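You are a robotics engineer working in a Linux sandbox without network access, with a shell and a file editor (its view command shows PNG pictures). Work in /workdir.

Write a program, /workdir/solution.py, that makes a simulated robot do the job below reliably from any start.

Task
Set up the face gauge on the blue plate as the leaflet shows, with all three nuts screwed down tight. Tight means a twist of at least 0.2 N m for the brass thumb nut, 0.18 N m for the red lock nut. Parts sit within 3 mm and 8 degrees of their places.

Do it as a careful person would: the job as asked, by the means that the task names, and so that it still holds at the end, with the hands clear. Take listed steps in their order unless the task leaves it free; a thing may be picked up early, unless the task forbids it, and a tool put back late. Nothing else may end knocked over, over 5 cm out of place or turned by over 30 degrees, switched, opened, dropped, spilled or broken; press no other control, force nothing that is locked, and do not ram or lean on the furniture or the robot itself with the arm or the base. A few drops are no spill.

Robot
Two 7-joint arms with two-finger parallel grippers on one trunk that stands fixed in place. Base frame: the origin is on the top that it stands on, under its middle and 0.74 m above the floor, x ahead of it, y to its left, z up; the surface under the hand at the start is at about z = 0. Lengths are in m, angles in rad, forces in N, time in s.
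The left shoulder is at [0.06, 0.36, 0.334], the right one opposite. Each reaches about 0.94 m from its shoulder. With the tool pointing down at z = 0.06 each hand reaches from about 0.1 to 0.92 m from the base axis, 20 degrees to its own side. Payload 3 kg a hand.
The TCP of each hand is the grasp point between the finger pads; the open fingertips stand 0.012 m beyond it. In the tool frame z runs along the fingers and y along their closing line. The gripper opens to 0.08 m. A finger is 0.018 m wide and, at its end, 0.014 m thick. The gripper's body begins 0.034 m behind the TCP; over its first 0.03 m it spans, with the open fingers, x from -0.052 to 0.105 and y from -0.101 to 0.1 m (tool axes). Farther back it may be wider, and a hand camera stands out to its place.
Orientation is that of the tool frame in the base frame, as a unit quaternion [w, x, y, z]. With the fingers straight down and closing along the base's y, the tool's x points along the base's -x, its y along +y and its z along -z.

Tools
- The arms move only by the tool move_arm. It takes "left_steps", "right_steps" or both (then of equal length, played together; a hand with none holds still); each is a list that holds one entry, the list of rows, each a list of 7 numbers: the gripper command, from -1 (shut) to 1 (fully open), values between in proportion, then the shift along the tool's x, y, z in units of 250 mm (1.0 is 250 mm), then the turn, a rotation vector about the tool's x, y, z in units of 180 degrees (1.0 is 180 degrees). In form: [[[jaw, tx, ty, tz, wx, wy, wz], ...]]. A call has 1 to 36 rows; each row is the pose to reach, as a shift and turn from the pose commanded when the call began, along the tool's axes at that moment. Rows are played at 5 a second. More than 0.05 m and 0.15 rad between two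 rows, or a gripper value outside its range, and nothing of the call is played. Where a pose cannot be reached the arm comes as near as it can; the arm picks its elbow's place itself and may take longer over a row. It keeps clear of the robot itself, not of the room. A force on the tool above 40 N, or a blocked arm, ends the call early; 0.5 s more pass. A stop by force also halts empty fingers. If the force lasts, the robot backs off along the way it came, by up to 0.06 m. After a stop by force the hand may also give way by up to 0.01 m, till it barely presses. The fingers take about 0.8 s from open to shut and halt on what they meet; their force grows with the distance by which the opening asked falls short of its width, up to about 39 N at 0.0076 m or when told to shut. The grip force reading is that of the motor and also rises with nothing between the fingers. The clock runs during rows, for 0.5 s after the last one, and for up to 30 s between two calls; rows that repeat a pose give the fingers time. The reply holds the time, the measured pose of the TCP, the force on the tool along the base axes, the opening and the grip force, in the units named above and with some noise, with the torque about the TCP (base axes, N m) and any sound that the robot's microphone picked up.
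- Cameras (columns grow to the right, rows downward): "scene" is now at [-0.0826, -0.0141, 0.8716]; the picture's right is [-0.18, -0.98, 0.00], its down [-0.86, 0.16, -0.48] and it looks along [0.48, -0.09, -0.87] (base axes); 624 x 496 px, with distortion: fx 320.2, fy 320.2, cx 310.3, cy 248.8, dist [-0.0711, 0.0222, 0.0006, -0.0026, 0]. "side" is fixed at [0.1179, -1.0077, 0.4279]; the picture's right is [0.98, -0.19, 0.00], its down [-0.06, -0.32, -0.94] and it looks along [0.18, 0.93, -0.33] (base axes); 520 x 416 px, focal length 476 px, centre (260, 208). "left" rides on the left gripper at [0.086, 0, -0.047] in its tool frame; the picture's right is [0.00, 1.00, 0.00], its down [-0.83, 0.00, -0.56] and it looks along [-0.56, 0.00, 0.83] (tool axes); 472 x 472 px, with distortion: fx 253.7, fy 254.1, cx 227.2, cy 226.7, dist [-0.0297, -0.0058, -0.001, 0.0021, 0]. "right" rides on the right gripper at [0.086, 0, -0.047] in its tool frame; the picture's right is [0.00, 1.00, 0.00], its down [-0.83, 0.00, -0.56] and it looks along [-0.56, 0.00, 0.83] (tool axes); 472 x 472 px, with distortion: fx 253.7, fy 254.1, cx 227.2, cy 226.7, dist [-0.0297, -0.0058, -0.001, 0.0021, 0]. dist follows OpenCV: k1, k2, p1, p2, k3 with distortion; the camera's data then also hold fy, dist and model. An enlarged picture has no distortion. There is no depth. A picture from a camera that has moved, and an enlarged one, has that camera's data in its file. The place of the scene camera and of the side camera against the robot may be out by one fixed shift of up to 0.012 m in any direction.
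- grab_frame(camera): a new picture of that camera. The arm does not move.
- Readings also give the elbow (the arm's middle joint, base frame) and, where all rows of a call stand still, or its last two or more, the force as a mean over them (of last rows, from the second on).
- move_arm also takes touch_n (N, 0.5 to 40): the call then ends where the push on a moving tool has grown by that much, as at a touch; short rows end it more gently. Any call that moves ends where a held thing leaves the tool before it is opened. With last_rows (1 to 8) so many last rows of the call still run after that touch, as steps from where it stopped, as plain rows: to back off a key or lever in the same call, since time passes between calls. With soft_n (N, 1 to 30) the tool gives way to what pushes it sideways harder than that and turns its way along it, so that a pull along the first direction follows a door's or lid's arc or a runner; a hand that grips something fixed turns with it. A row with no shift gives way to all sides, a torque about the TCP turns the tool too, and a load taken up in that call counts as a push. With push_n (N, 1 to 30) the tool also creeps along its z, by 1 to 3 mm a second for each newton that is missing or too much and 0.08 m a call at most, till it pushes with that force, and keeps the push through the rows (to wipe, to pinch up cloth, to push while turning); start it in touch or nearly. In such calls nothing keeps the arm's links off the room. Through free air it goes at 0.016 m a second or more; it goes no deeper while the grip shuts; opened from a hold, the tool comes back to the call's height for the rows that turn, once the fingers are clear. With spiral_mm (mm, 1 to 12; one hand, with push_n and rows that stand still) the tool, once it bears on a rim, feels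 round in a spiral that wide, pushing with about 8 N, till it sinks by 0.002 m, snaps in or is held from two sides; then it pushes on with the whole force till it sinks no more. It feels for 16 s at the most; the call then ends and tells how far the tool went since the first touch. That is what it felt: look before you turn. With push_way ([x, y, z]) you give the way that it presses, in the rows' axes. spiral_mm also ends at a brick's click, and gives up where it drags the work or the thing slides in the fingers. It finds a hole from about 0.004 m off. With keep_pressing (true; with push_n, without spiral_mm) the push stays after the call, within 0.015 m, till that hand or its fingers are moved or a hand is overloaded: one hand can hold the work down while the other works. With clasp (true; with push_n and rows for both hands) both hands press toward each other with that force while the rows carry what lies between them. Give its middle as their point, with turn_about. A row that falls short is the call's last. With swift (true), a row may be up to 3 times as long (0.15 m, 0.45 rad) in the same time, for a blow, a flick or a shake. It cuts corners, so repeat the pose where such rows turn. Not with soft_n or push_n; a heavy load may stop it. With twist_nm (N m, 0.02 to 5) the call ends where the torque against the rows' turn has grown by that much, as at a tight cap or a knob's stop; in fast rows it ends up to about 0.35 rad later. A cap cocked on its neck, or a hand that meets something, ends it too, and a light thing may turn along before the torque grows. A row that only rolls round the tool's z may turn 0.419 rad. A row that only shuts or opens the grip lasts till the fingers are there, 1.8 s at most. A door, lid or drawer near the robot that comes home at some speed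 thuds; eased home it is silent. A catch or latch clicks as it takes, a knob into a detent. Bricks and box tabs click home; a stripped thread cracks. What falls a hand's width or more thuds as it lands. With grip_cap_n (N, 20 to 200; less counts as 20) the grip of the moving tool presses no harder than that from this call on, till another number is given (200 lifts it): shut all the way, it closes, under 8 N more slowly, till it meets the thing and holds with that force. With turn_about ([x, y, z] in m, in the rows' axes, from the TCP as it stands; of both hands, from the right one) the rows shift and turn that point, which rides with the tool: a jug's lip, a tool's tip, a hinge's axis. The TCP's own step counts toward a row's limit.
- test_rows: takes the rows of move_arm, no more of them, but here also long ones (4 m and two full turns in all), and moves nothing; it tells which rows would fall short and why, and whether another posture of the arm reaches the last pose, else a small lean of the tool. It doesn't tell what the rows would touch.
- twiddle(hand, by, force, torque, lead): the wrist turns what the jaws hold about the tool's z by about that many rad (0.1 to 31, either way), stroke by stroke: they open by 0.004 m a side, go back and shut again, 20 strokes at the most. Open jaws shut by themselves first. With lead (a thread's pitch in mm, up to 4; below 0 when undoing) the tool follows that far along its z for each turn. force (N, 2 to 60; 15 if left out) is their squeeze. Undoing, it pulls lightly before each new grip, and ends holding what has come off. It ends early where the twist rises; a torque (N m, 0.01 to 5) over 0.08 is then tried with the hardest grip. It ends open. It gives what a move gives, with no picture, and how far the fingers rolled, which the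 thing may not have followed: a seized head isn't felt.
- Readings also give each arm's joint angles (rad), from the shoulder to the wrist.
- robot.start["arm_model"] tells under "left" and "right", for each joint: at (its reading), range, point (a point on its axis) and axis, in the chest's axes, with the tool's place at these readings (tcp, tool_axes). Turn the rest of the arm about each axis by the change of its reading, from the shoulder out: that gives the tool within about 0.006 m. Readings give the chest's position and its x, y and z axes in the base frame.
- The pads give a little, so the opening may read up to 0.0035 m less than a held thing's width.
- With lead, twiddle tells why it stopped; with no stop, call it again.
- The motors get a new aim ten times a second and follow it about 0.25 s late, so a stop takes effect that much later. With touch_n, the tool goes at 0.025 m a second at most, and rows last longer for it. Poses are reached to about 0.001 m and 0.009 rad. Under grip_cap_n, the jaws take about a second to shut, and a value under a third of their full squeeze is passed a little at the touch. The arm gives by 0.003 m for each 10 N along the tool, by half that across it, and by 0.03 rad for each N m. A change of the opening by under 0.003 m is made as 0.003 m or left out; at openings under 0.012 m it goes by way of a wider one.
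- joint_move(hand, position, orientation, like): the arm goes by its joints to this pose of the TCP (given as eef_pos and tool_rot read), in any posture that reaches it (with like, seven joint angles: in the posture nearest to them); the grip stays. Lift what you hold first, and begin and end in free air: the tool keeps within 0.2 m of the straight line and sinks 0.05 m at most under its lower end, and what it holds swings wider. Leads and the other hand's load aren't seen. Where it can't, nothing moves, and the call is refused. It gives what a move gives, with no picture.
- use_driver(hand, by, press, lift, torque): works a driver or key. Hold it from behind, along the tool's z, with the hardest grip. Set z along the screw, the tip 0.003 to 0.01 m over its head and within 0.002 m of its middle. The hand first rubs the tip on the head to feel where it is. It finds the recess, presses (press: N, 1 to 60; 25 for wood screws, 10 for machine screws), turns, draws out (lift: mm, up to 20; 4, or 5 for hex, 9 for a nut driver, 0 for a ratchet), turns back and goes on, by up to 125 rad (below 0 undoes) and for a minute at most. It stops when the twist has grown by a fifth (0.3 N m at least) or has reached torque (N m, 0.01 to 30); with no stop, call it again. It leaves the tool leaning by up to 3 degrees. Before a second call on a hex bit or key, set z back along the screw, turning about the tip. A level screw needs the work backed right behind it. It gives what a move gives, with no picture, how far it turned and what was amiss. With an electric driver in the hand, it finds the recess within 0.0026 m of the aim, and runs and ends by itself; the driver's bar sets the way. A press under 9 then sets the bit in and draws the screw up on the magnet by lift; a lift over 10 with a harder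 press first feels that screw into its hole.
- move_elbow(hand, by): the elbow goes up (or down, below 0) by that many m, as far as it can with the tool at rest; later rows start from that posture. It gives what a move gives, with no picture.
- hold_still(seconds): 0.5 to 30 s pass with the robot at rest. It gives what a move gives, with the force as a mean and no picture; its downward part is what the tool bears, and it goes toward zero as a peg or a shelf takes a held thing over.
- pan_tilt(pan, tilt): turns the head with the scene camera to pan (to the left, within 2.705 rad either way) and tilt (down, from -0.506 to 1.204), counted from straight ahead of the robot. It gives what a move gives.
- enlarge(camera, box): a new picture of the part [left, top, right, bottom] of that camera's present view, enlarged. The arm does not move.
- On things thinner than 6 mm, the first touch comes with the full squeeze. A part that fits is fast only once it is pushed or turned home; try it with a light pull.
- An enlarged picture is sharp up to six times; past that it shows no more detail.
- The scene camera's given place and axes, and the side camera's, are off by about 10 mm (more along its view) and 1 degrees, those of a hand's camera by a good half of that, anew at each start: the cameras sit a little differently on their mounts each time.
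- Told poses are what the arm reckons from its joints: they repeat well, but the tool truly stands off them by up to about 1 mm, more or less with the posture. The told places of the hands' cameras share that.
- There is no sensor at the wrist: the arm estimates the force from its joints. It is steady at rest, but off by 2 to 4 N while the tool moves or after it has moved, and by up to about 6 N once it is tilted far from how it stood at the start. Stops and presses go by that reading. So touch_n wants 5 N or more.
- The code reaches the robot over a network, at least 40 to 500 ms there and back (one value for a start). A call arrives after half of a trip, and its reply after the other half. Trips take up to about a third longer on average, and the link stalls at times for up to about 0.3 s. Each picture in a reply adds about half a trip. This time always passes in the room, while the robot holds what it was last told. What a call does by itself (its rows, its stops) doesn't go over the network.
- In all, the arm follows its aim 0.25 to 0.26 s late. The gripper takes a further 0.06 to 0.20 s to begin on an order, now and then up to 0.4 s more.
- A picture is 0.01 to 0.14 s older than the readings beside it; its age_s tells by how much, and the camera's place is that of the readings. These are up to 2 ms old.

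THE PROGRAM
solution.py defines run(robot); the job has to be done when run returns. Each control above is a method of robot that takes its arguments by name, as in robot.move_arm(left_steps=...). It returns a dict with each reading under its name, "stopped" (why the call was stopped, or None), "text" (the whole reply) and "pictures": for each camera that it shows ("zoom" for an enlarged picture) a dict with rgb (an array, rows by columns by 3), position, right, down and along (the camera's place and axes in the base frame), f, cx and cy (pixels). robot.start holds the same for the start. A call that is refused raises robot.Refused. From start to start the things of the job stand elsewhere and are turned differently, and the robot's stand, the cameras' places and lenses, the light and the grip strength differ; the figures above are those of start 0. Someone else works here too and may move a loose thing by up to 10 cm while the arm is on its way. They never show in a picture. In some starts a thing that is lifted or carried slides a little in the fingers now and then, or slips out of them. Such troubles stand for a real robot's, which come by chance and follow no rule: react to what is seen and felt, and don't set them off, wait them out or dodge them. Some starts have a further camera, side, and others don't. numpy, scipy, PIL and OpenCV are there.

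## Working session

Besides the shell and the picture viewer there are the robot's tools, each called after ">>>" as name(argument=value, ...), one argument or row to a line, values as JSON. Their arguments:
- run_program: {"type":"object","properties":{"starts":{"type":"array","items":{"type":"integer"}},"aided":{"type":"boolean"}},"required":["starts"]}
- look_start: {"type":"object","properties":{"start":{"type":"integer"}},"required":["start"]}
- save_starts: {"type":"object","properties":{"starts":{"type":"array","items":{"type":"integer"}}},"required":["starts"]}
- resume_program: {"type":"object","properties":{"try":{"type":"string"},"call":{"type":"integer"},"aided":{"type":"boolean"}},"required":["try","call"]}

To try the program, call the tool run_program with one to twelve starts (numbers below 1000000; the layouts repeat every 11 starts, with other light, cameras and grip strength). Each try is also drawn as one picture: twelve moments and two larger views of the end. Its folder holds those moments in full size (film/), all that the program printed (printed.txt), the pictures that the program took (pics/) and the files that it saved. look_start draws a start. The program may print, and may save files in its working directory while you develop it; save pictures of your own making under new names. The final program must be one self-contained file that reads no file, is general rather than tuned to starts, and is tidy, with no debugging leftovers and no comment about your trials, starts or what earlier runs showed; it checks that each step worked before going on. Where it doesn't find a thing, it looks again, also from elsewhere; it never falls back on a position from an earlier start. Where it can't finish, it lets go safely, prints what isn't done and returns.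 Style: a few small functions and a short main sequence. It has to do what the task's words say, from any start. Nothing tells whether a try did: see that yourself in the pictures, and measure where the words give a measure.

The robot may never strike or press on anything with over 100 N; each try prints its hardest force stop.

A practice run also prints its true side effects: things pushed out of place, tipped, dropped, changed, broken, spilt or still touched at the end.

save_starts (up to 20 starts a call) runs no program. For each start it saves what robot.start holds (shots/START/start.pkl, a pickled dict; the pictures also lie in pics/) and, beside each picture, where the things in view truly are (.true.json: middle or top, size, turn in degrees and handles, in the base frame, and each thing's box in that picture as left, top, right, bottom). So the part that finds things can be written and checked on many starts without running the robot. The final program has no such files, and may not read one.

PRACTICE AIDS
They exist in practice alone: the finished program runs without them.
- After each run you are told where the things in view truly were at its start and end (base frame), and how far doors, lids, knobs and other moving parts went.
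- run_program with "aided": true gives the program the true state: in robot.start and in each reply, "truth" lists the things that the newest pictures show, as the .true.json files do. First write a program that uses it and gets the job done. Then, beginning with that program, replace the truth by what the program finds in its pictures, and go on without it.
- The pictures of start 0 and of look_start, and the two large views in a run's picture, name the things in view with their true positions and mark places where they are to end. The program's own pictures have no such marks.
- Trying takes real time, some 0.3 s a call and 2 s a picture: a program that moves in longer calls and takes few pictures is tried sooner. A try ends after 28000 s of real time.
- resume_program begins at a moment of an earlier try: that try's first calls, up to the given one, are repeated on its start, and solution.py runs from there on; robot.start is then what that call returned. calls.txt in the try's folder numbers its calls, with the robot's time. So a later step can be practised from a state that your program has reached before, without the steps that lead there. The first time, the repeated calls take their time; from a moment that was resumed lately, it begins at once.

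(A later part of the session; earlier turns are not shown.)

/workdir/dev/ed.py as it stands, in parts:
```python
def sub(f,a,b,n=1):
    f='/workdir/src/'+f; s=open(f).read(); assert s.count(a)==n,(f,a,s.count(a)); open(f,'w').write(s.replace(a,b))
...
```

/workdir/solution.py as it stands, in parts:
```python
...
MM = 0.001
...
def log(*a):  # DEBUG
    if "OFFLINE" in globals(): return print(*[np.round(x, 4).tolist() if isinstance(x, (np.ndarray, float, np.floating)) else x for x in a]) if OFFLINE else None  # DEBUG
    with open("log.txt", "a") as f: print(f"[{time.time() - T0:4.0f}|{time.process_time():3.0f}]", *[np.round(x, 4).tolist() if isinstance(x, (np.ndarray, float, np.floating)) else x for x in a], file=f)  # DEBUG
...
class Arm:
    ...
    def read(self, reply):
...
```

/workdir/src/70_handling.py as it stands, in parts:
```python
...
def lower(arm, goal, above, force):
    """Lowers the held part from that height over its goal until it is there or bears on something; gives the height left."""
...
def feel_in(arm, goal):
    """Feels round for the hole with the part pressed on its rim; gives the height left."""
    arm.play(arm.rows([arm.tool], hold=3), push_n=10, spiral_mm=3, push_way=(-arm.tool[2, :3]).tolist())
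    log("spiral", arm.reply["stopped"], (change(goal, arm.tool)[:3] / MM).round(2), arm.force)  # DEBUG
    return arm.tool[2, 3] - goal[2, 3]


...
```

```bash
cd /workdir && cat src/65_seats.py src/70_handling.py; cat dev/harness.py dev/exp3.py build.py
```

```text
# ---------------------------------------------------------------- the leaflet

class Seat:
    """Where a part belongs: on the plate or on the column (mm), how deep it goes in, and for a nut its thread and twist."""

    def __init__(self, name, x, y, z, depth, yaw=0, on_column=False, lead=0.0, twist=0.0):
        self.kind, self.place = KINDS[name], shift(x * MM, y * MM, z * MM) @ turn(yaw * DEG * Z)
        self.depth, self.on_column, self.lead, self.twist, self.thing = depth * MM, on_column, lead, twist, None

    def pose(self, plate, column):
        return (KINDS["column"].nearest(column, plate) if self.on_column else plate) @ self.place


def leaflet_steps():
    """The seats of each step of the leaflet, in its order."""
    return [[Seat("button", *hole, 0, 12) for hole in BUTTON_HOLES],
            [Seat("pilot", 0, 0, 0, 15.4)],
            [Seat("ring", 0, 0, 12, 22)],
            [Seat("sleeve", *stud, 0, 51.4) for stud in STUDS],
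            [Seat("clamp", *stud, 27.4, 24, yaw=-90 * np.sign(stud[1])) for stud in STUDS],
            [Seat("brass nut", *stud, 38.4, 13, lead=1.25, twist=0.2) for stud in STUDS],
            [Seat("column", *SOCKET, 0, 17)],
            [Seat("dial", 0, 0, 58.2, 26.2, on_column=True)],
            [Seat("red nut", 0, 0, 72.1, 12.3, on_column=True, lead=1.0, twist=0.18)]]


def seat_pose(bench, seat):
    column = next((thing.pose for thing in bench.things if thing.shape is COLUMN), None)
    return seat.pose(bench.plate, column)


def seat_station(bench, thing, seat, above=0.0):
    poses = shift(z=above) @ seat_pose(bench, seat) @ symmetries(thing.kind)
    return Station(bench, thing, poses, seat.depth, turning=seat.lead > 0)


def own_station(bench, thing):
    return Station(bench, thing, thing.pose @ symmetries(thing.kind), taking=True)


def spare_station(bench, thing, near):
    """A free spot on the table close to a point, with all the ways in which a thing may be laid there."""
    spots = block(range(160, 461, 30), range(-420, 421, 30), [0])
    room = cKDTree(Obstacles(bench.solids()).points[:, :2]).query(spots[:, :2])[0] - thing.shape.radius
    spot = spots[np.argmin(np.linalg.norm(spots - near, axis=1) - 10 * np.minimum(room, 0.075))]
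    poses = [thing.kind.lying(up, yaw * DEG) @ S for up in thing.kind.rests for yaw in range(0, 360, 30)
             for S in symmetries(thing.kind)[:1 if abs(up[2]) > 0.99 else None]]
    return Station(bench, thing, [shift(*(spot - apply(T, thing.shape.middle))[:2], 0.5 * MM) @ T for T in poses])


def plan_pick(bench, thing, seat):
    """The hold with which to pick up a thing so that it can go to its seat, by a hand-over if need be; or None."""
    source, target = own_station(bench, thing), seat_station(bench, thing, seat)
    best = one_handed(bench.arms, thing.kind, source, target)
    log("direct", best and best[0])  # DEBUG
    if not best or best[0] > 14:
        best = two_handed(bench, thing.kind, ranked(thing.kind, source),
                          lambda grip: [hold for hold in (source.hold(arm, grip) for arm in bench.arms) if hold], target,
                          best[0] - 2 if best else TOO_COSTLY) or best
        log("relay", best and (best[0], *map(describe, best[2:])))  # DEBUG


def plan_shift(bench, thing):
    """The hold with which to pick up a thing so that it can be laid on a free spot; or None."""
    best = one_handed(bench.arms, thing.kind, own_station(bench, thing), spare_station(bench, thing, thing.middle()))


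# ---------------------------------------------------------------- close looks

def inspect(bench, arm, thing):
    """Sets right the poses of a loose thing and its neighbours from a close look; the thing is lost if it is not there."""
    view = arm.look(thing.corners(), border=0.025)
    for other in bench.loose():
        if other is not thing and view.inside(view.project(other.corners())).mean() > 0.3:
            score, T = Finder(view, bench.solids(other)).best(other.kind, other.pose)
            if score > 0.5 and gap(T, other.pose)[0] < 5 * MM:
                other.pose = T
    finder = Finder(view, bench.solids(thing))
    options = finder.polished(thing.kind, thing.pose, 0)
    if options[0][0] < 0.5 or finder.has_room(thing.kind, thing.pose):
        options += finder.candidates(thing.kind, finder.view.project(thing.kind.spot(thing.pose)))
    score, T = max(options, key=lambda option: option[0])
    log("inspect", view.number, thing.kind.name, [round(float(s), 2) for s, _ in options], ((apply(T, thing.shape.middle) - thing.middle()) / MM).round(1), T[2, :3].round(2))  # DEBUG
    if score < 0.45:
        bench.ghosts.append(thing.middle())
        raise Lost(thing, thing.middle(), f"the {thing.kind.name} is not where it was seen")
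    thing.pose, thing.examined = thing.kind.nearest(T, thing.pose), True


IN_FINGERS = np.array([2 * MM, 0.2 * MM, 2 * MM, 0.01, 0.1, 0.01])


def measure_load(bench, arm):
    """Finds how the held part really sits between the fingers."""
    thing = arm.load
    view = arm.look(apply(arm.tool @ thing.in_hand, thing.shape.corners), border=0.008).within(arm.tool)
    view = view.reduced(9000 / view.scale(np.zeros(3)))
    starts = [np.eye(4)] + [shift(x * MM, 0, z * MM) @ turn(pitch * Y)
                            for x, z, pitch in itertools.product((0, -3, 3), (0, 3, 6, 9), (0, -0.25, 0.25))]
    options = []
    for start in starts:
        T = fit([view], thing.shape, start @ thing.in_hand, IN_FINGERS, (14, 10, 7, 5, 4, 3, 2))
        options.append((support([view], thing.shape, T), T))
        if options[0][0] > 0.55:
            break
    score, T = max(options, key=lambda option: option[0])
    log("in hand", view.number, thing.kind.name, score, len(options), (change(thing.in_hand, T) / [MM, MM, MM, DEG, DEG, DEG]).round(2))  # DEBUG
    if score > 0.3:
        thing.in_hand = thing.kind.nearest(T, thing.in_hand)


NEARLY = np.array([MM, MM, 0.5 * MM, 0.002, 0.002, 0.004])
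ON_POST = np.array([0.1 * MM, 0.1 * MM, 2 * MM, 0.002, 0.002, 0.02])
IN_SOCKET = np.array([0.1 * MM, 0.1 * MM, 0.1 * MM, 0.01, 0.01, 0.02])


def sight_seat(bench, arm, seat):
    """The seat's pose as this arm has it from where it is now."""
    held, spot = (arm.load.shape, arm.tool @ arm.load.in_hand), seat_pose(bench, seat)[:3, 3]
    view = arm.look([spot, apply(bench.plate, PLATE.middle * [1, 1, 0])], border=0.075)
    covers = [held] + [solid for solid in bench.solids() if solid[0] is not PLATE]
    plate = fit([view], PLATE, bench.plate, NEARLY, (7, 5, 4, 3, 2, 2), covers)
    log("plate", view.number, support([view], PLATE, plate, covers), (change(bench.plate, plate) / [MM, MM, MM, DEG, DEG, DEG]).round(2))  # DEBUG
    if support([view], PLATE, plate, covers) < 0.3 or gap(plate, bench.plate)[0] > 3 * MM:
        plate = bench.plate
    if not seat.on_column:
        return seat.pose(plate, None)
    column = next(thing for thing in bench.things if thing.shape is COLUMN)
    view = arm.look(column.corners(), border=0.005)
    covers = [held] + bench.solids(column)
    T = fit([view], COLUMN, plate @ inverse(bench.plate) @ column.pose, IN_SOCKET, (10, 7, 5, 4, 3, 2, 2), covers)
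    log("column", view.number, support([view], COLUMN, T, covers), (change(column.pose, T) / [MM, MM, MM, DEG, DEG, DEG]).round(2))  # DEBUG
    return seat.pose(plate, T)


def height_in_seat(bench, arm, thing, seat, place):
    """Looks for a thing in its seat or part of the way into it; sets its pose and gives its height, or None."""
    covers, start = bench.solids(thing), thing.kind.nearest(place, thing.pose)
    view = arm.look([apply(shift(z=up) @ start, thing.shape.corners) for up in (0, seat.depth)], border=0.01)
    view, options = view.reduced(4500 / view.scale(place[:3, 3])), []
    for up in np.arange(0, seat.depth + MM, 3 * MM):
        T = fit([view], thing.shape, shift(z=up) @ start, ON_POST, (8, 6, 5, 4, 3, 2, 2), covers)
        if gap(T, shift(z=T[2, 3] - start[2, 3]) @ start)[0] < 2 * MM:
            options.append((support([view], thing.shape, T, covers), T))
    score, T = max(options, key=lambda option: option[0], default=(0, start))
    log("seated", view.number, score, (change(start, T) / [MM, MM, MM, DEG, DEG, DEG]).round(2), "t", arm.reply["t"])  # DEBUG
    if score < 0.45:
        return None
    thing.pose = T
    return T[2, 3] - start[2, 3]


# ---------------------------------------------------------------- taking and leaving

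HOME, TWIST_MARGIN = 1.8 * MM, 1.6


def close_in(arm, T):
    """Takes the open hand along its fingers to T, feeling for anything in the way; tells whether it got there."""
    before = T @ shift(z=-0.028)
    if not arm.can_move(before, T):
        log("cannot", arm.name)  # DEBUG
        return False
    if arm.move(before, touch_n=12):
        arm.settle(before)
        arm.slide(T[:3, 3] - before[:3, 3], pace=0.004, hold=2, touch_n=8)
    log("in", arm.reply["stopped"], (change(T, arm.tool) / [MM, MM, MM, DEG, DEG, DEG]).round(2))  # DEBUG
    if gap(arm.tool, T)[0] < 2.5 * MM:
        return True
    arm.move(T @ shift(z=-LOOK_BACK))
    return False


def close_on(arm, thing, width):
    """Shuts the jaws on a thing; the reading that follows makes sure that it is between them."""
    arm.set_jaws(SHUT)
    log("closed", arm.name, arm.width / MM, "of", width / MM, arm.reply[f"{arm.name}_grasp_force"], arm.force)  # DEBUG
    if not width - 4.2 * MM < arm.width < width + 2.5 * MM:
        arm.set_jaws(max(arm.width, width) + 8 * MM)
        arm.move(arm.tool @ shift(z=-LOOK_BACK), pace=0.012)
        raise Lost(thing, thing.middle(), f"the fingers did not close on the {thing.kind.name}")
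    arm.load, arm.span, thing.in_hand = thing, width, inverse(arm.tool) @ thing.pose


def let_go(arm, play):
    """Opens the jaws just enough and draws the hand back along its fingers."""
    arm.load = None
    arm.set_jaws(arm.span + play)
    arm.slide(-0.02 * arm.tool[:3, 2], pace=0.007, hold=0)
    arm.slide((0.02 - LOOK_BACK) * arm.tool[:3, 2])


def leave(arm, play):
    """Lets go of the held thing where it is."""
    thing = arm.load
    thing.pose, thing.in_hand = arm.tool @ thing.in_hand, None
    let_go(arm, play)


def held_grip(arm):
    return Grip(inverse(arm.load.in_hand), arm.span, 0.0)


def approach(bench, hold):
    """Brings the arm to the start of a hold's way; a hold that it cannot get to is not tried again."""
    try:
        bench.bring(hold.arm, hold.joints)
    except Lost:
        raise
    except Trouble:
        bench.barred.append(hold)
        raise


def pick(bench, thing, hold, plan):
    """Picks up a thing. After each close look at it, plan() gives the hold anew."""
    for _ in range(4):
        arm = hold.arm
        log("hold", thing.kind.name, thing.middle(), arm.name, describe(hold.grip), hold.cost, hold.play)  # DEBUG
        approach(bench, hold)
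        arm.set_jaws(hold.grip.width + hold.play)
        inspect(bench, arm, thing)
        last, hold = hold, plan()
        if hold is None:
            return
        if hold.arm is arm and np.less(gap(arm.tool, hold.tool @ shift(z=-LOOK_BACK)), (0.025, 0.3)).all():
            break
    else:
        bench.barred.append(hold)
        return
    if abs(hold.grip.width + hold.play - last.grip.width - last.play) > MM:
        arm.set_jaws(hold.grip.width + hold.play)
    if not close_in(arm, hold.tool):
        bench.barred.append(hold)
        raise Trouble(f"the hand did not get to the {thing.kind.name}")
    close_on(arm, thing, hold.grip.width)
    arm.slide(0.02 * Z, pace=0.007, hold=0)
    arm.slide((LIFT - 0.01) * Z)


def lower(arm, goal, above, force):
    """Lowers the held part from that height over its goal until it is there or bears on something; gives the height left."""
    tip = arm.load.in_hand[:3, 3]
    arm.move(shift(z=above) @ goal)
    arm.settle(shift(z=above) @ goal, tip)
    arm.slide(-(above + 0.3 * MM) * Z, pace=0.003, hold=2, touch_n=force)
    log("lowered", bool(arm.reply["stopped"]), ((apply(arm.tool, tip) - apply(goal, tip)) / MM).round(2), arm.force)  # DEBUG
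    return arm.tool[2, 3] - goal[2, 3]


def feel_in(arm, goal):
    """Feels round for the hole with the part pressed on its rim; gives the height left."""
    arm.play(arm.rows([arm.tool], hold=3), push_n=10, spiral_mm=3, push_way=(-arm.tool[2, :3]).tolist())
    log("spiral", arm.reply["stopped"], (change(goal, arm.tool)[:3] / MM).round(2), arm.force)  # DEBUG
    return arm.tool[2, 3] - goal[2, 3]


def press_home(arm, seat, goal):
    """Lowers the held part into its seat, feeling for the way in if it bears on the rim."""
    if lower(arm, goal, seat.depth + 0.004, 12) > HOME and feel_in(arm, goal) > HOME:
        name = arm.load.kind.name
        arm.slide((goal[2, 3] + seat.depth + 0.018 - arm.tool[2, 3]) * Z, pace=0.01)
        raise Trouble(f"the {name} did not go into its seat")


def twiddle(arm, seat, by):
    """Turns the nut between the jaws by so many radians at most; tells whether it has become tight."""
    arm.read(arm.robot.twiddle(hand=arm.name, by=by, force=15, torque=TWIST_MARGIN * seat.twist, lead=math.copysign(seat.lead, by)))
    log("twiddle", arm.tool[:3, 3], arm.force, arm.joints[6], arm.width, brief(arm.reply))  # DEBUG
    return "torque asked for" in (arm.reply["stopped"] or "")


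def screw_down(bench, arm, seat, place, goal):
    """Runs the held nut down its thread and tightens it; tells whether it is tight at the foot of the thread."""
    if lower(arm, goal, seat.depth + 0.004, 6) > seat.depth - 2 * MM and feel_in(arm, goal) > seat.depth - 2 * MM:
        log("nut high")  # DEBUG
    thing, grip = arm.load, held_grip(arm)
    thing.pose, thing.in_hand, arm.load = arm.tool @ thing.in_hand, None, None
    for _ in range(3):
        tight = False
        for _ in range(6):
            if not tight and arm.tool[2, 3] > goal[2, 3] - 2.5 * MM:
                tight = twiddle(arm, seat, 31)
        thing.pose = thing.kind.nearest(thing.pose, arm.tool @ inverse(grip.tool))
        let_go(arm, TWIDDLE_PLAY)
        height = height_in_seat(bench, arm, thing, seat, place)
        if height is None:
            raise Lost(thing, place[:3, 3], f"the {thing.kind.name} is not on its thread")
        if tight and height < 2.5 * MM:
            return True
        if close_in(arm, thing.pose @ shift(*-grip.tool[:2, 3]) @ grip.tool) and tight:
            twiddle(arm, seat, -2 * math.pi)
    let_go(arm, TWIDDLE_PLAY)
    return False


def insert(bench, arm, seat, hold):
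    """Puts the held part in its seat, and makes sure by touch and by eye that it is home."""
    thing = arm.load
    approach(bench, hold)
    arm.move(shift(z=seat.depth + 0.018) @ hold.tool)
    place = sight_seat(bench, arm, seat)
    measure_load(bench, arm)
    goal = thing.kind.nearest(place, arm.tool @ thing.in_hand) @ inverse(thing.in_hand)
    if np.greater(gap(goal, hold.tool), (4 * MM, 0.06)).any():
        return
    if seat.lead:
        home = screw_down(bench, arm, seat, place, goal)
    else:
        press_home(arm, seat, goal)
        leave(arm, hold.play)
        height = height_in_seat(bench, arm, thing, seat, place)
        if height is None:
            raise Lost(thing, place[:3, 3], f"the {thing.kind.name} does not show in its seat")
        home = height < 3 * MM
    if home:
        thing.pose = seat_pose(bench, seat)
        thing.seated, seat.thing = True, thing


def put_down(bench, arm):
    """Lays the held thing on a free spot of the table."""
    thing = arm.load
    measure_load(bench, arm)
    hold = spare_station(bench, thing, arm.tool[:3, 3]).hold(arm, held_grip(arm))
    if hold is None:
        raise Trouble(f"the {thing.kind.name} cannot be laid down as it is held")
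    approach(bench, hold)
    lower(arm, hold.tool, 0.012, 8)
    leave(arm, 10 * MM)
    thing.pose, thing.examined = shift(z=-0.5 * MM) @ hold.tool @ inverse(hold.grip.tool), False


def plan_take(bench, giver, target):
    """The grip with which the other hand can take the held thing over and bring it to the target, or None."""
    give = held_grip(giver)
    best = two_handed(bench, giver.load.kind, [(0.0, give)], lambda _: [Hold(0.0, giver, give, None, None, None)], target)
    return best and best[2]


def hand_over(bench, giver, take, target):
    """Passes the held thing to the other hand."""
    thing, taker = giver.load, bench.other(giver)
    log("hand over", describe(held_grip(giver)), describe(take))  # DEBUG
    bench.park(taker)
    if not any(travel(giver, bench.obstacles(giver), joints) for _, _, joints in meetings(bench, giver, held_grip(giver), take)[:4]):
        raise Trouble("the hands found no place to meet")
    measure_load(bench, giver)
    T = giver.tool @ thing.in_hand
    way = [T @ take.tool @ shift(z=-back) for back in (LOOK_BACK, 0)]
    posture = crowding(held_grip(giver), take) < np.inf and bench.obstacles(taker).posture(taker, *way, hands=False)
    if not posture:
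        raise Trouble("the other hand cannot come to the part")
    taker.set_jaws(take.width + 8 * MM)
    bench.go(taker, posture[1])
    view, covers = taker.look(apply(T, thing.shape.corners), border=0.012), [(fingers(round(giver.width, 4)), giver.tool)]
    view = view.reduced(6000 / view.scale(T[:3, 3]))
    seen = fit([view], thing.shape, T, NEARLY * [1, 1, 2, 3, 3, 1.5], (16, 12, 9, 7, 5, 4, 3, 2), covers)
    log("offered", view.number, support([view], thing.shape, seen, covers), (change(T, seen) / [MM, MM, MM, DEG, DEG, DEG]).round(2))  # DEBUG
    thing.pose = thing.kind.nearest(seen, T) if support([view], thing.shape, seen, covers) > 0.3 else T
    giver.read(taker.reply)
    if not close_in(taker, thing.pose @ take.tool):
        raise Trouble("the other hand did not get to the part")
    close_on(taker, thing, take.width)
    giver.read(taker.reply)
    let_go(giver, 5 * MM)
    bench.park(giver)


def count_calls(robot, first=0):
    class Counting:
        calls = first
        def __getattr__(self, name):
            value = getattr(robot, name)
            if name in ("start", "Refused"): return value
            def call(**k):
                reply = value(**k)
                Counting.calls += 1
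                return reply
            return call
    return Counting()

def save_state(bench, steps, tag):
    state = dict(plate=bench.plate, head=bench.head_mount, mounts=[a.mount for a in bench.arms], leaflet=bench.fixtures.get(LEAFLET), jaws=[a.jaws for a in bench.arms],
                 things=[(t.kind.name, t.pose, t.seated) for t in bench.things], seats=[[bench.things.index(s.thing) if s.thing in bench.things else None for s in step] for step in steps],
                 start={k: bench.robot.start[k] for k in ("arm_model", "chest position")}, calls=bench.robot.calls,
                 lens={a.name: {k: v for k, v in bench.robot.start["pictures"][a.name].items() if k in ("f", "cx", "cy")} for a in bench.arms})
    pickle.dump(state, open(f"state_{bench.robot.calls}.pkl", "wb")); log("STATE", tag, bench.robot.calls)

def resumed(robot):
    import base64
    s = pickle.loads(base64.b64decode(STATE))
    robot.start.update(s["start"]); robot.start["pictures"] = {k: {**v, "rgb": np.zeros((472, 472, 3), np.uint8)} for k, v in s["lens"].items()}
    bench = Bench(count_calls(robot, s["calls"])); steps = leaflet_steps()
    del bench.fixtures[UNSEEN_PARTS], bench.fixtures[UNSEEN_LEAFLET]
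    bench.plate, bench.head_mount = s["plate"], s["head"]; bench.fixtures[PLATE], bench.fixtures[LEAFLET] = [s["plate"]], s["leaflet"]
    for a, m, j in zip(bench.arms, s["mounts"], s["jaws"]): a.mount, a.jaws = m, j
    for name, T, seated in s["things"]:
        bench.things.append(Thing(KINDS[name], T)); bench.things[-1].seated = seated
    for step, ids in zip(steps, s["seats"]):
        for seat, i in zip(step, ids): seat.thing = None if i is None else bench.things[i]
    return bench, steps

def run(robot):
    import resource, traceback
    try:
        if "STATE" in globals():
            bench, steps = resumed(robot)
        else:
            bench = Bench(count_calls(robot)); steps = leaflet_steps()
            get_bearings(bench); save_state(bench, steps, "bearings")
        for step in steps:
            for seat in step:
                if not seat.thing:
                    install(bench, seat); save_state(bench, steps, seat.kind.name)
        log("DONE")
    except Exception:
        log("FAILED", traceback.format_exc())
    clear_away(bench)
    log("MEM", resource.getrusage(0).ru_maxrss // 1024)
import glob,sys
final='final' in sys.argv
extra=[a for a in sys.argv[1:] if a.endswith('.py')]
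code=''.join(open(f).read() for f in sorted(glob.glob('/workdir/src/*.py'))+extra)
if final:
    code=''.join(l for l in code.splitlines(True) if '# DEBUG' not in l)
    import re; code=re.sub(r'\n{4,}','\n\n\n',code)
compile(code,'solution.py','exec'); open('/workdir/solution.py','w').write(code); print(len(code.splitlines()),'lines')
```

```bash
cd /workdir && python - <<'E'
exec(open('/workdir/dev/ed.py').read())
sub('70_handling.py','''    if lower(arm, goal, seat.depth + 0.004, 6) > seat.depth - 2 * MM and feel_in(arm, goal) > seat.depth - 2 * MM:
        log("nut high")  # DEBUG
''','''    if lower(arm, goal, seat.depth + 0.004, 6) > seat.depth - 2 * MM:
        feel_in(arm, goal)
''')
E
cat dev/ed.py; cat dev/t16.py; cat dev/mkstate.py; python build.py final && python -m pyflakes solution.py; python build.py dev/harness.py dev/exp3.py; free -m
```

```text
def sub(f,a,b,n=1):
    f='/workdir/src/'+f; s=open(f).read(); assert s.count(a)==n,(f,a,s.count(a)); open(f,'w').write(s.replace(a,b))
def between(f,a,b,new):
    """replace from the start of a up to (not including) b; b=None: to the end"""
    f='/workdir/src/'+f; s=open(f).read(); assert s.count(a)==1,(f,a,s.count(a)); i=s.index(a); j=len(s) if b is None else s.index(b,i+1); open(f,'w').write(s[:i]+new+s[j:])
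exec(open('/workdir/dev/tools.py').read()); load_src(); exec(open('dev/truth_data.py').read())
import re
class R: pass
r=R(); r.start=pickle.load(open('shots/0/start.pkl','rb')); L=pickle.load(open('dev/layouts.pkl','rb'))
def make(n):
    b=Bench(r)
    for a in b.arms: a.joints=PARKED
    del b.fixtures[UNSEEN_PARTS],b.fixtures[UNSEEN_LEAFLET]; b.plate=L[n]['plate']; b.fixtures[PLATE]=[b.plate]; b.fixtures[LEAFLET]=[L[n]['leaflet']]
    b.things=[Thing(KINDS[k],T) for k,T in L[n]['things']]
    if n==5: b.things.append(Thing(KINDS['pilot'],shift(0.089,0.002,0.0154)))
    if n==0:
        b.things=[t for t in b.things if not (t.kind.name=='button' and t.pose[0,3]>0.3)]
        b.things.append(Thing(KINDS['button'],shift(0.353,0.063,0.006)@turn(math.pi/2*Y)))
    return b
if __name__=='__main__':
  for n in map(int,sys.argv[1:]):
    b=make(n); print('LAYOUT',n,[k for k in KINDS if b.missing(KINDS[k])])
    for step in leaflet_steps():
        for seat in step:
            t0=time.time(); th=b.loose(seat.kind)
            if not th: continue
            th=th[0]; LOG=[]; log=lambda *a:LOG.append(a); p=plan_pick(b,th,seat); blk=[t.kind.name for t in in_the_way(b,seat)]
            if p is None: q=plan_shift(b,th); LOG.append(('shift',q and (q.cost,describe(q.grip))))
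            if p is None or len(LOG)>1 or LOG[0][1]>7 or time.time()-t0>8 or blk: print(' ',seat.kind.name,blk,th.middle().round(2).tolist(),round(time.time()-t0,1),'s',p and (p.arm.name[0],describe(p.grip),'pick',round(float(p.cost),1),'tilt',round(math.acos(-p.tool[2,2])/DEG)),re.sub(r'np.float64\((\d+\.\d)\d*\)',r'\1',str(LOG)))
            th.pose=seat_pose(b,seat); th.seated=True
# python dev/mkstate.py RUNDIR CALL -> dev/state.py
import sys,pickle,base64
s=pickle.load(open(f'runs/{sys.argv[1]}/state_{sys.argv[2]}.pkl','rb'))
if 'start' not in s:
    st=pickle.load(open('shots/0/start.pkl','rb')); s['start']={k:st[k] for k in ('arm_model','chest position')}; s['calls']=int(sys.argv[2])
    s['lens']={a:{k:st['pictures'][a][k] for k in ('f','cx','cy')} for a in ('left','right')}
open('dev/state.py','w').write('\nSTATE = %r\n'%base64.b64encode(pickle.dumps(s)).decode())
1981 lines
2077 lines
               total        used        free      shared  buff/cache   available
Mem:            3984         347        3499          13         358        3636
Swap:              0           0           0
python3.13: No module named pyflakes
```

>>> run_program(
  starts=[198,199,201,202,203,204],
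  aided=true,
)

```text
start 198: the program ran to its end; ended at 1368 s after 630 calls; force stops 0; side effects: none; picture: runs/018_start198/film.png
truly, at the start (base frame, m): rest button middle [0.146, 0.073, 0.012], turned 83.0 degrees; rest button middle [0.204, -0.111, 0.012], turned -16.0 degrees; rest button middle [0.353, 0.062, 0.006], turned 91.0 degrees; centring pilot middle [0.308, 0.009, 0.019], turned 44.0 degrees; green-banded ring middle [0.447, -0.402, 0.008], turned -4.0 degrees; riser sleeve middle [0.289, -0.276, 0.014], turned -121.0 degrees; strap clamp middle [0.138, -0.066, 0.006], turned -81.0 degrees; riser sleeve middle [0.382, -0.468, 0.014], turned -30.0 degrees; strap clamp middle [0.474, -0.173, 0.006], turned -56.0 degrees; square column middle [0.307, 0.102, 0.056], turned -91.0 degrees; dial gauge middle [0.462, -0.019, 0.015], turned -128.0 degrees; brass thumb nut middle [0.321, -0.401, 0.008], turned 93.0 degrees; brass thumb nut middle [0.174, -0.157, 0.008], turned 173.0 degrees; red lock nut middle [0.416, -0.319, 0.008], turned -51.0 degrees; leaflet middle [0.628, -0.205, 0.133], turned -90.0 degrees; dial stand middle [0.425, 0.09, 0.025], turned -90.0 degrees
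truly, at the end (base frame, m): rest button middle [0.285, -0.093, 0.022], turned -131.0 degrees; rest button middle [0.315, -0.11, 0.022], turned 17.0 degrees; rest button middle [0.285, -0.127, 0.022], turned -24.0 degrees; centring pilot middle [0.295, -0.11, 0.032], turned -31.0 degrees; green-banded ring middle [0.295, -0.11, 0.042], turned 41.0 degrees; riser sleeve middle [0.295, -0.06, 0.036], turned -109.0 degrees; strap clamp middle [0.295, -0.061, 0.055], turned 90.0 degrees; riser sleeve middle [0.295, -0.16, 0.036], turned -79.0 degrees; strap clamp middle [0.295, -0.159, 0.055], turned -90.0 degrees; square column middle [0.307, 0.102, 0.056], turned -91.0 degrees; dial gauge middle [0.462, -0.019, 0.015], turned -128.0 degrees; brass thumb nut middle [0.309, -0.39, 0.008], turned 97.0 degrees; brass thumb nut middle [0.295, -0.06, 0.068], turned -149.0 degrees; red lock nut middle [0.416, -0.319, 0.008], turned -51.0 degrees
button: the button is not where it was seen
button: the button is not where it was seen
brass nut: the brass nut is not on its thread
brass nut: the right arm found no way
brass nut: the right arm found no way
brass nut: the right arm found no way
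brass nut: the right arm found no way
brass nut: the right arm found no way
brass nut: the right arm found no way
brass nut: the right arm found no way
brass nut: the right arm found no way
brass nut: the right arm found no way
brass nut: the right arm found no way
brass nut: the right arm found no way
brass nut: the brass nut is not where it was seen
brass nut: the brass nut is not where it was seen
brass nut: the brass nut is not where it was seen
brass nut: the brass nut is not where it was seen
brass nut: the brass nut is not where it was seen
brass nut: the brass nut is not where it was seen
brass nut: the brass nut is not where it was seen
brass nut: the brass nut is not where it was seen
brass nut: the brass nut is not where it was seen

start 199: the program ran to its end; ended at 1301 s after 605 calls; force stops 0; side effects: fx clamp is still touched; picture: runs/018_start199/film.png
truly, at the start (base frame, m): rest button middle [0.135, 0.172, 0.012], turned 163.0 degrees; rest button middle [0.457, 0.045, 0.012], turned -16.0 degrees; rest button middle [0.412, 0.122, 0.012], turned -98.0 degrees; centring pilot middle [0.426, 0.324, 0.025], turned -140.0 degrees; green-banded ring middle [0.132, -0.081, 0.008], turned 12.0 degrees; riser sleeve middle [0.398, -0.341, 0.014], turned -44.0 degrees; strap clamp middle [0.116, 0.083, 0.006], turned 141.0 degrees; riser sleeve middle [0.212, -0.268, 0.014], turned 145.0 degrees; strap clamp middle [0.374, -0.239, 0.006], turned 159.0 degrees; square column middle [0.269, 0.181, 0.056], turned -88.0 degrees; dial gauge middle [0.449, -0.063, 0.015], turned 174.0 degrees; brass thumb nut middle [0.2, -0.056, 0.008], turned 37.0 degrees; brass thumb nut middle [0.366, -0.419, 0.008], turned 122.0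 degrees; red lock nut middle [0.191, -0.199, 0.008], turned -117.0 degrees; leaflet middle [0.628, -0.076, 0.133], turned -91.0 degrees; dial stand middle [0.425, 0.19, 0.025], turned -90.0 degrees
truly, at the end (base frame, m): rest button middle [0.285, -0.027, 0.022], turned 159.0 degrees; rest button middle [0.315, -0.01, 0.022], turned 1.0 degrees; rest button middle [0.285, 0.007, 0.022], turned -136.0 degrees; centring pilot middle [0.295, -0.01, 0.032], turned -142.0 degrees; green-banded ring middle [0.295, -0.01, 0.042], turned 71.0 degrees; riser sleeve middle [0.295, -0.06, 0.036], turned -1.0 degrees; strap clamp middle [0.116, 0.083, 0.006], turned 141.0 degrees; riser sleeve middle [0.295, 0.04, 0.036], turned 28.0 degrees; strap clamp middle [0.295, 0.06, 0.094], turned -90.0 degrees; square column middle [0.269, 0.181, 0.056], turned -88.0 degrees; dial gauge middle [0.449, -0.063, 0.015], turned 174.0 degrees; brass thumb nut middle [0.2, -0.056, 0.008], turned 37.0 degrees; brass thumb nut middle [0.366, -0.419, 0.008], turned 122.0 degrees; red lock nut middle [0.191, -0.199, 0.008], turned -117.0 degrees; pin rack middle [0.244, 0.196, 0.011], turned -88.0 degrees; dial stand middle [0.425, 0.19, 0.025], turned -90.0 degrees
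clamp: the clamp did not go into its seat
clamp: the clamp did not go into its seat
clamp: the clamp did not go into its seat
clamp: the clamp did not go into its seat
clamp: the clamp did not go into its seat
clamp: the clamp did not go into its seat
clamp: the clamp did not go into its seat
clamp: the clamp did not go into its seat
clamp: the clamp did not go into its seat
clamp: the clamp did not go into its seat
clamp: the clamp did not go into its seat
clamp: the clamp did not go into its seat
clamp: the clamp did not go into its seat
clamp: the clamp did not go into its seat
clamp: the clamp did not go into its seat
clamp: the clamp did not go into its seat
clamp: the clamp did not go into its seat
clamp: the clamp did not go into its seat
clamp: the clamp did not go into its seat
clamp: the clamp did not go into its seat
clamp: the clamp did not go into its seat
clamp: the clamp did not go into its seat
the clamp cannot be laid down as it is held
the clamp cannot be laid down as it is held
the clamp cannot be laid down as it is held

start 201: the program ran to its end; ended at 258 s after 107 calls; force stops 0; side effects: none; picture: runs/018_start201/film.png
truly, at the start (base frame, m): rest button middle [0.128, 0.251, 0.012], turned -125.0 degrees; rest button middle [0.175, 0.032, 0.006], turned 90.0 degrees; rest button middle [0.398, -0.041, 0.012], turned -115.0 degrees; centring pilot middle [0.147, 0.086, 0.012], turned 90.0 degrees; green-banded ring middle [0.181, -0.348, 0.008], turned -165.0 degrees; riser sleeve middle [0.118, 0.119, 0.014], turned 168.0 degrees; strap clamp middle [0.231, -0.138, 0.006], turned 116.0 degrees; riser sleeve middle [0.14, -0.061, 0.014], turned 137.0 degrees; strap clamp middle [0.106, 0.021, 0.006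], turned 146.0 degrees; square column middle [0.259, 0.277, 0.056], turned -84.0 degrees; dial gauge middle [0.344, 0.018, 0.042], turned 131.0 degrees; brass thumb nut middle [0.343, -0.113, 0.008], turned -173.0 degrees; brass thumb nut middle [0.194, -0.221, 0.008], turned 96.0 degrees; red lock nut middle [0.068, -0.187, 0.008], turned -3.0 degrees; leaflet middle [0.556, -0.109, 0.133], turned -97.0 degrees; dial stand middle [0.375, 0.24, 0.025], turned -90.0 degrees
truly, at the end (base frame, m): rest button middle [0.235, 0.057, 0.022], turned 115.0 degrees; rest button middle [0.175, 0.032, 0.006], turned 90.0 degrees; rest button middle [0.264, 0.04, 0.022], turned -144.0 degrees; centring pilot middle [0.147, 0.086, 0.012], turned 90.0 degrees; green-banded ring middle [0.181, -0.348, 0.008], turned -165.0 degrees; riser sleeve middle [0.118, 0.119, 0.014], turned 168.0 degrees; strap clamp middle [0.231, -0.138, 0.006], turned 116.0 degrees; riser sleeve middle [0.14, -0.061, 0.014], turned 137.0 degrees; strap clamp middle [0.106, 0.021, 0.006], turned 146.0 degrees; square column middle [0.259, 0.277, 0.056], turned -84.0 degrees; dial gauge middle [0.344, 0.018, 0.042], turned 131.0 degrees; brass thumb nut middle [0.343, -0.113, 0.008], turned -173.0 degrees; brass thumb nut middle [0.194, -0.221, 0.008], turned 96.0 degrees; red lock nut middle [0.068, -0.187, 0.008], turned -3.0 degrees; pin rack middle [0.233, 0.289, 0.011], turned -84.0 degrees; dial stand middle [0.375, 0.24, 0.025], turned -90.0 degrees
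button: the right arm found no way
button: the right arm found no way
button: the right arm found no way
button: the right arm found no way
button: the right arm found no way
button: the right arm found no way
button: the right arm found no way
button: the right arm found no way
button: the right arm found no way
button: the right arm found no way
button: the right arm found no way
button: the right arm found no way
button: the right arm found no way
button: the right arm found no way
button: the right arm found no way
button: the right arm found no way
button: the right arm found no way
button: the right arm found no way
button: the right arm found no way
button: the right arm found no way
button: the right arm found no way
button: the right arm found no way
button: the right arm found no way
button: the right arm found no way
the right arm found no way
the right arm found no way
the right arm found no way

start 202: the program ran to its end; ended at 1770 s after 951 calls; force stops 0; side effects: none; picture: runs/018_start202/film.png
truly, at the start (base frame, m): rest button middle [0.2, 0.225, 0.012], turned -22.0 degrees; rest button middle [0.34, 0.109, 0.006], turned 180.0 degrees; rest button middle [0.224, -0.027, 0.012], turned 124.0 degrees; centring pilot middle [0.464, 0.08, 0.025], turned 108.0 degrees; green-banded ring middle [0.291, -0.201, 0.008], turned 56.0 degrees; riser sleeve middle [0.184, -0.266, 0.014], turned 94.0 degrees; strap clamp middle [0.383, -0.187, 0.006], turned -71.0 degrees; riser sleeve middle [0.266, -0.114, 0.014], turned 135.0 degrees; strap clamp middle [0.228, -0.319, 0.006], turned 92.0 degrees; square column middle [0.331, 0.203, 0.056], turned -92.0 degrees; dial gauge middle [0.469, -0.098, 0.015], turned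 162.0 degrees; brass thumb nut middle [0.17, -0.024, 0.008], turned -26.0 degrees; brass thumb nut middle [0.073, -0.143, 0.008], turned 78.0 degrees; red lock nut middle [0.187, -0.087, 0.008], turned 54.0 degrees; leaflet middle [0.62, -0.123, 0.133], turned -89.0 degrees; dial stand middle [0.425, 0.19, 0.025], turned -90.0 degrees
truly, at the end (base frame, m): rest button middle [0.285, 0.007, 0.022], turned -152.0 degrees; rest button middle [0.315, -0.01, 0.022], turned 81.0 degrees; centring pilot middle [0.295, -0.01, 0.032], turned 114.0 degrees; green-banded ring middle [0.295, -0.01, 0.042], turned 74.0 degrees; riser sleeve middle [0.295, -0.06, 0.036], turned 139.0 degrees; strap clamp middle [0.295, 0.039, 0.055], turned 90.0 degrees; riser sleeve middle [0.295, 0.041, 0.036], turned 119.0 degrees; strap clamp middle [0.228, -0.319, 0.006], turned 92.0 degrees; square column middle [0.331, 0.203, 0.056], turned -92.0 degrees; dial gauge middle [0.469, -0.098, 0.015], turned 162.0 degrees; brass thumb nut middle [0.17, -0.024, 0.008], turned -26.0 degrees; brass thumb nut middle [0.165, -0.103, 0.013], turned 62.0 degrees; red lock nut middle [0.279, -0.21, 0.008], turned 78.0 degrees
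ring: the ring is not in the fingers
clamp: the clamp is not in the fingers
clamp: the brass nut is not in the fingers
clamp: the brass nut is not in the fingers

start 203: the program ran to its end; ended at 569 s after 265 calls; force stops 0; side effects: fx pilot is still touched; picture: runs/018_start203/film.png
truly, at the start (base frame, m): rest button middle [0.214, 0.1, 0.012], turned -4.0 degrees; rest button middle [0.346, 0.297, 0.012], turned 121.0 degrees; rest button middle [0.477, 0.212, 0.012], turned 95.0 degrees; centring pilot middle [0.089, 0.002, 0.025], turned 29.0 degrees; green-banded ring middle [0.434, -0.452, 0.008], turned 149.0 degrees; riser sleeve middle [0.425, -0.118, 0.014], turned -43.0 degrees; strap clamp middle [0.154, -0.019, 0.006], turned -12.0 degrees; riser sleeve middle [0.201, -0.167, 0.014], turned 101.0 degrees; strap clamp middle [0.298, -0.317, 0.006], turned -19.0 degrees; square column middle [0.319, 0.166, 0.056], turned -89.0 degrees; dial gauge middle [0.441, -0.036, 0.031], turned 84.0 degrees; brass thumb nut middle [0.351, -0.24, 0.008], turned -90.0 degrees; brass thumb nut middle [0.275, -0.407, 0.008], turned 63.0 degrees; red lock nut middle [0.085, -0.227, 0.008], turned 119.0 degrees; leaflet middle [0.609, -0.117, 0.133], turned -91.0 degrees; dial stand middle [0.425, 0.14, 0.025], turned -90.0 degrees
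truly, at the end (base frame, m): rest button middle [0.315, -0.06, 0.022], turned -30.0 degrees; rest button middle [0.285, -0.077, 0.022], turned 152.0 degrees; rest button middle [0.285, -0.043, 0.022], turned 5.0 degrees; centring pilot middle [0.088, 0.002, 0.116], turned 29.0 degrees; green-banded ring middle [0.434, -0.452, 0.008], turned 149.0 degrees; riser sleeve middle [0.425, -0.118, 0.014], turned -43.0 degrees; strap clamp middle [0.154, -0.019, 0.006], turned -12.0 degrees; riser sleeve middle [0.201, -0.167, 0.014], turned 101.0 degrees; strap clamp middle [0.298, -0.317, 0.006], turned -19.0 degrees; square column middle [0.319, 0.166, 0.056], turned -89.0 degrees; dial gauge middle [0.441, -0.036, 0.031], turned 84.0 degrees; brass thumb nut middle [0.351, -0.24, 0.008], turned -90.0 degrees; brass thumb nut middle [0.275, -0.407, 0.008], turned 63.0 degrees; red lock nut middle [0.085, -0.227, 0.008], turned 119.0 degrees; pin rack middle [0.293, 0.181, 0.011], turned -89.0 degrees; dial stand middle [0.425, 0.14, 0.025], turned -90.0 degrees
pilot: the right arm found no way
pilot: the right arm found no way
pilot: the right arm found no way
pilot: the right arm found no way
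pilot: the right arm found no way
pilot: the right arm found no way
pilot: the right arm found no way
pilot: the pilot cannot be laid down as it is held
pilot: the pilot cannot be laid down as it is held
pilot: the pilot cannot be laid down as it is held
pilot: the pilot cannot be laid down as it is held
pilot: the pilot cannot be laid down as it is held
pilot: the pilot cannot be laid down as it is held
pilot: the pilot cannot be laid down as it is held
pilot: the pilot cannot be laid down as it is held
pilot: the pilot cannot be laid down as it is held
pilot: the pilot cannot be laid down as it is held
pilot: the pilot cannot be laid down as it is held
pilot: the pilot cannot be laid down as it is held
pilot: the pilot cannot be laid down as it is held
pilot: the pilot cannot be laid down as it is held
pilot: the pilot cannot be laid down as it is held
pilot: the pilot cannot be laid down as it is held
the pilot cannot be laid down as it is held
the pilot cannot be laid down as it is held
the pilot cannot be laid down as it is held

start 204: the program ran to its end; ended at 918 s after 435 calls; force stops 0; side effects: none; picture: runs/018_start204/film.png
truly, at the start (base frame, m): rest button middle [0.429, 0.164, 0.012], turned 51.0 degrees; rest button middle [0.534, 0.27, 0.012], turned -166.0 degrees; rest button middle [0.337, 0.193, 0.012], turned 161.0 degrees; centring pilot middle [0.399, 0.388, 0.025], turned 131.0 degrees; green-banded ring middle [0.142, 0.154, 0.008], turned -141.0 degrees; riser sleeve middle [0.236, -0.045, 0.014], turned -118.0 degrees; strap clamp middle [0.175, -0.257, 0.006], turned -43.0 degrees; riser sleeve middle [0.435, -0.237, 0.014], turned 150.0 degrees; strap clamp middle [0.356, -0.225, 0.006], turned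 124.0 degrees; square column middle [0.277, 0.286, 0.056], turned -86.0 degrees; dial gauge middle [0.352, -0.021, 0.042], turned 44.0 degrees; brass thumb nut middle [0.167, 0.018, 0.008], turned 53.0 degrees; brass thumb nut middle [0.267, -0.094, 0.008], turned 164.0 degrees; red lock nut middle [0.088, -0.071, 0.008], turned -132.0 degrees; leaflet middle [0.595, -0.062, 0.133], turned -87.0 degrees; dial stand middle [0.425, 0.29, 0.025], turned -90.0 degrees
truly, at the end (base frame, m): rest button middle [0.429, 0.164, 0.012], turned 51.0 degrees; rest button middle [0.534, 0.27, 0.012], turned -166.0 degrees; rest button middle [0.337, 0.193, 0.012], turned 161.0 degrees; centring pilot middle [0.399, 0.388, 0.025], turned 131.0 degrees; green-banded ring middle [0.142, 0.154, 0.008], turned -141.0 degrees; riser sleeve middle [0.236, -0.045, 0.014], turned -118.0 degrees; strap clamp middle [0.175, -0.257, 0.006], turned -43.0 degrees; riser sleeve middle [0.435, -0.237, 0.014], turned 150.0 degrees; strap clamp middle [0.356, -0.225, 0.006], turned 124.0 degrees; square column middle [0.277, 0.286, 0.056], turned -86.0 degrees; dial gauge middle [0.352, -0.021, 0.042], turned 44.0 degrees; brass thumb nut middle [0.167, 0.018, 0.008], turned 53.0 degrees; brass thumb nut middle [0.267, -0.094, 0.008], turned 164.0 degrees; red lock nut middle [0.088, -0.071, 0.008], turned -132.0 degrees
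button: the button is not where it was seen
button: the button is not where it was seen
button: the button is not where it was seen
button: the button is not where it was seen
button: the button is not where it was seen
button: the button is not where it was seen
button: the button is not where it was seen
button: the button is not where it was seen
button: the button is not where it was seen
button: the button is not where it was seen
button: the button is not where it was seen
button: the button is not where it was seen
button: the button is not where it was seen
button: the button is not where it was seen
button: the button is not where it was seen
button: the button is not where it was seen
button: the button is not where it was seen
button: the button is not where it was seen
button: the button is not where it was seen
button: the button is not where it was seen
button: the button is not where it was seen
button: the button is not where it was seen
button: the button is not where it was seen
button: the button is not where it was seen
```

```bash
cd /workdir && for s in 198 199 201 202 203 204; do tail -n 2 runs/018_start$s/log.txt | cut -c1-200; done; head -n 70 runs/018_start204/log.txt | cut -c1-220
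```

```text
[2162|342] MEM 580
[2270|280] in hand 94 clamp 0.4734 37 [-0.07, 0.02, 0.03, -0.02, -0.01, 0.03]
[2270|280] MEM 580
[1086|568] right no route
[1086|568] MEM 581

[2592|420] MEM 580
[1180|259] in hand 75 pilot 0.8214 1 [-0.02, 0.01, 0.02, 0.03, 0.02, -0.02]
[1181|259] MEM 581

[1693|407] MEM 581
[  30|  5] plate 0.829 [0.3026, 0.0824, 0.0157]
[  44|  8] plate 0.79 [0.2949, 0.0938, 0.0239]
[  67|  9] right jump short None [1.0, -0.0, -0.2, -0.1, -0.0, 0.0] [0.79, 0.06, 0.35, 2.41, -0.03, 0.68, 1.16] [0.62, 0.06, 0.51, 2.41, -0.05, 0.68, 1.18] []
[  85| 10] mounts [[-3.69, -2.92, 1.14, -0.31, 0.0, 0.38], [-1.81, -0.77, -6.27, -0.78, 0.44, 0.17]] rms 0.0951
[  85| 10] leaflet 0.9793000221252441 [0.506, -0.07, 0.0] 3.0
[  86| 11] found rack 0.8981 [0.2513, 0.2992, 0.011] up [-0.0, 0.0, 1.0]
[  86| 11] found stand 0.7655 [0.4254, 0.2898, 0.025] up [-0.0, 0.0, 1.0]
[ 133| 33] found ring 0.6681 [0.1434, 0.1542, 0.0076] up [0.0, 0.0, 1.0]
[ 135| 34] found clamp 0.903 [0.1762, -0.2566, 0.0055] up [-0.0, 0.0, 1.0]
[ 135| 34] found clamp 0.8504 [0.3571, -0.2254, 0.0055] up [-0.0, 0.0, 1.0]
[ 135| 34] found pilot 0.8411 [0.399, 0.3874, 0.0246] up [0.0, 0.0, 1.0]
[ 135| 34] found red nut 0.8308 [0.0889, -0.0707, 0.0075] up [0.0, -0.0, 1.0]
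[ 136| 35] found brass nut 0.8186 [0.2677, -0.0943, 0.0075] up [0.0, 0.0, 1.0]
[ 136| 35] found brass nut 0.7937 [0.1676, 0.0184, 0.0075] up [0.0, 0.0, 1.0]
[ 145| 38] found sleeve 0.7251 [0.2364, -0.0447, 0.0136] up [0.0, -0.0, 1.0]
[ 145| 38] found button 0.7129 [0.5336, 0.2702, 0.012] up [-0.0, 0.0, 1.0]
[ 145| 38] found button 0.6275 [0.3372, 0.1929, 0.012] up [0.0, 0.0, 1.0]
[ 145| 38] found sleeve 0.6199 [0.4352, -0.2365, 0.0136] up [-0.0, 0.0, 1.0]
[ 245| 63] check brass nut 0.8509 0.0007
[ 245| 63] check red nut 0.8298 0.0
[ 255| 71] found dial 0.6063 [-0.0868, 0.1723, 0.0421] up [-0.12, 0.0, 0.99]
[ 279| 75] left no route
[ 280| 75] right no route
[ 281| 76] right no route
[ 283| 77] left no route
[ 299| 79] check sleeve 0.7753 0.0002
[ 299| 79] check brass nut 0.7668 0.0001
[ 299| 79] check brass nut 0.7572 0.0007
[ 316| 83] check clamp 0.8629 0.001
[ 343| 85] check ring 0.6716 0.0002
[ 353| 87] check clamp 0.8206 0.0003
[ 353| 87] check brass nut 0.7727 0.0005
[ 363| 88] check rack 0.9124 0.0005
[ 383| 92] check clamp 0.8751 0.0005
[ 383| 92] check sleeve 0.7498 0.0004
[ 391| 93] check button 0.6559 0.0005
[ 418| 97] check pilot 0.8351 0.001
[ 446|100] check pilot 0.7901 0.0008
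[ 447|101] STATE bearings 82
[ 458|108] direct 4.5333
[ 458|108] hold button [0.3372, 0.1929, 0.012] right tcp [-4.0, 0.0, 13.5] z [0.0, 0.0, -1.0] x [-1.0, 0.0, -0.0] w 12 c 2.6 0.7062 0.008
[ 481|109] inspect 21 button [0.3, 0.27, -0.06, 0.3, 0.27] [0.4, 0.0, 0.0] [0.0, -0.0, 1.0]
[ 481|109] TROUBLE the button is not where it was seen
[ 501|110] check rack 0.903 0.0001
[ 501|110] check stand 0.7622 0.0003
[ 501|110] check column 0.6998 0.0003
[ 501|110] check clamp 0.9021 0.0002
[ 501|110] check clamp 0.8511 0.0002
[ 502|110] check ring 0.6512 0.0002
[ 502|110] check pilot 0.8491 0.0001
[ 502|111] check sleeve 0.7121 0.0001
[ 502|111] check sleeve 0.7213 0.0003
[ 502|111] check brass nut 0.8146 0.0003
[ 502|111] check brass nut 0.7949 0.0001
[ 502|111] check red nut 0.8363 0.0001
[ 502|111] check button 0.7177 0.0002
[ 508|114] found button 0.4861 [0.4293, 0.1642, 0.012] up [-0.0, 0.0, 1.0]
[ 508|114] found button 0.4659 [0.3374, 0.1928, 0.012] up [0.0, -0.0, 1.0]
[ 521|122] direct 4.5704
[ 521|122] hold button [0.3374, 0.1928, 0.012] right tcp [-4.0, 0.0, 13.5] z [0.0, 0.0, -1.0] x [-1.0, 0.0, -0.0] w 12 c 2.6 0.745 0.008
[ 541|122] inspect 23 button [0.3, 0.27, -0.07, -0.03] [0.2, 0.1, 0.0] [0.0, 0.0, 1.0]
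[ 541|122] TROUBLE the button is not where it was seen
[ 565|124] check rack 0.9019 0.0001
[ 565|124] check stand 0.7619 0.0003
[ 565|124] check column 0.6986 0.0003
[ 565|124] check clamp 0.9023 0.0002
[ 565|124] check clamp 0.8516 0.0002
[ 565|124] check ring 0.6496 0.0002
[ 565|124] check pilot 0.8498 0.0001
[ 565|124] check sleeve 0.7238 0.0001
```

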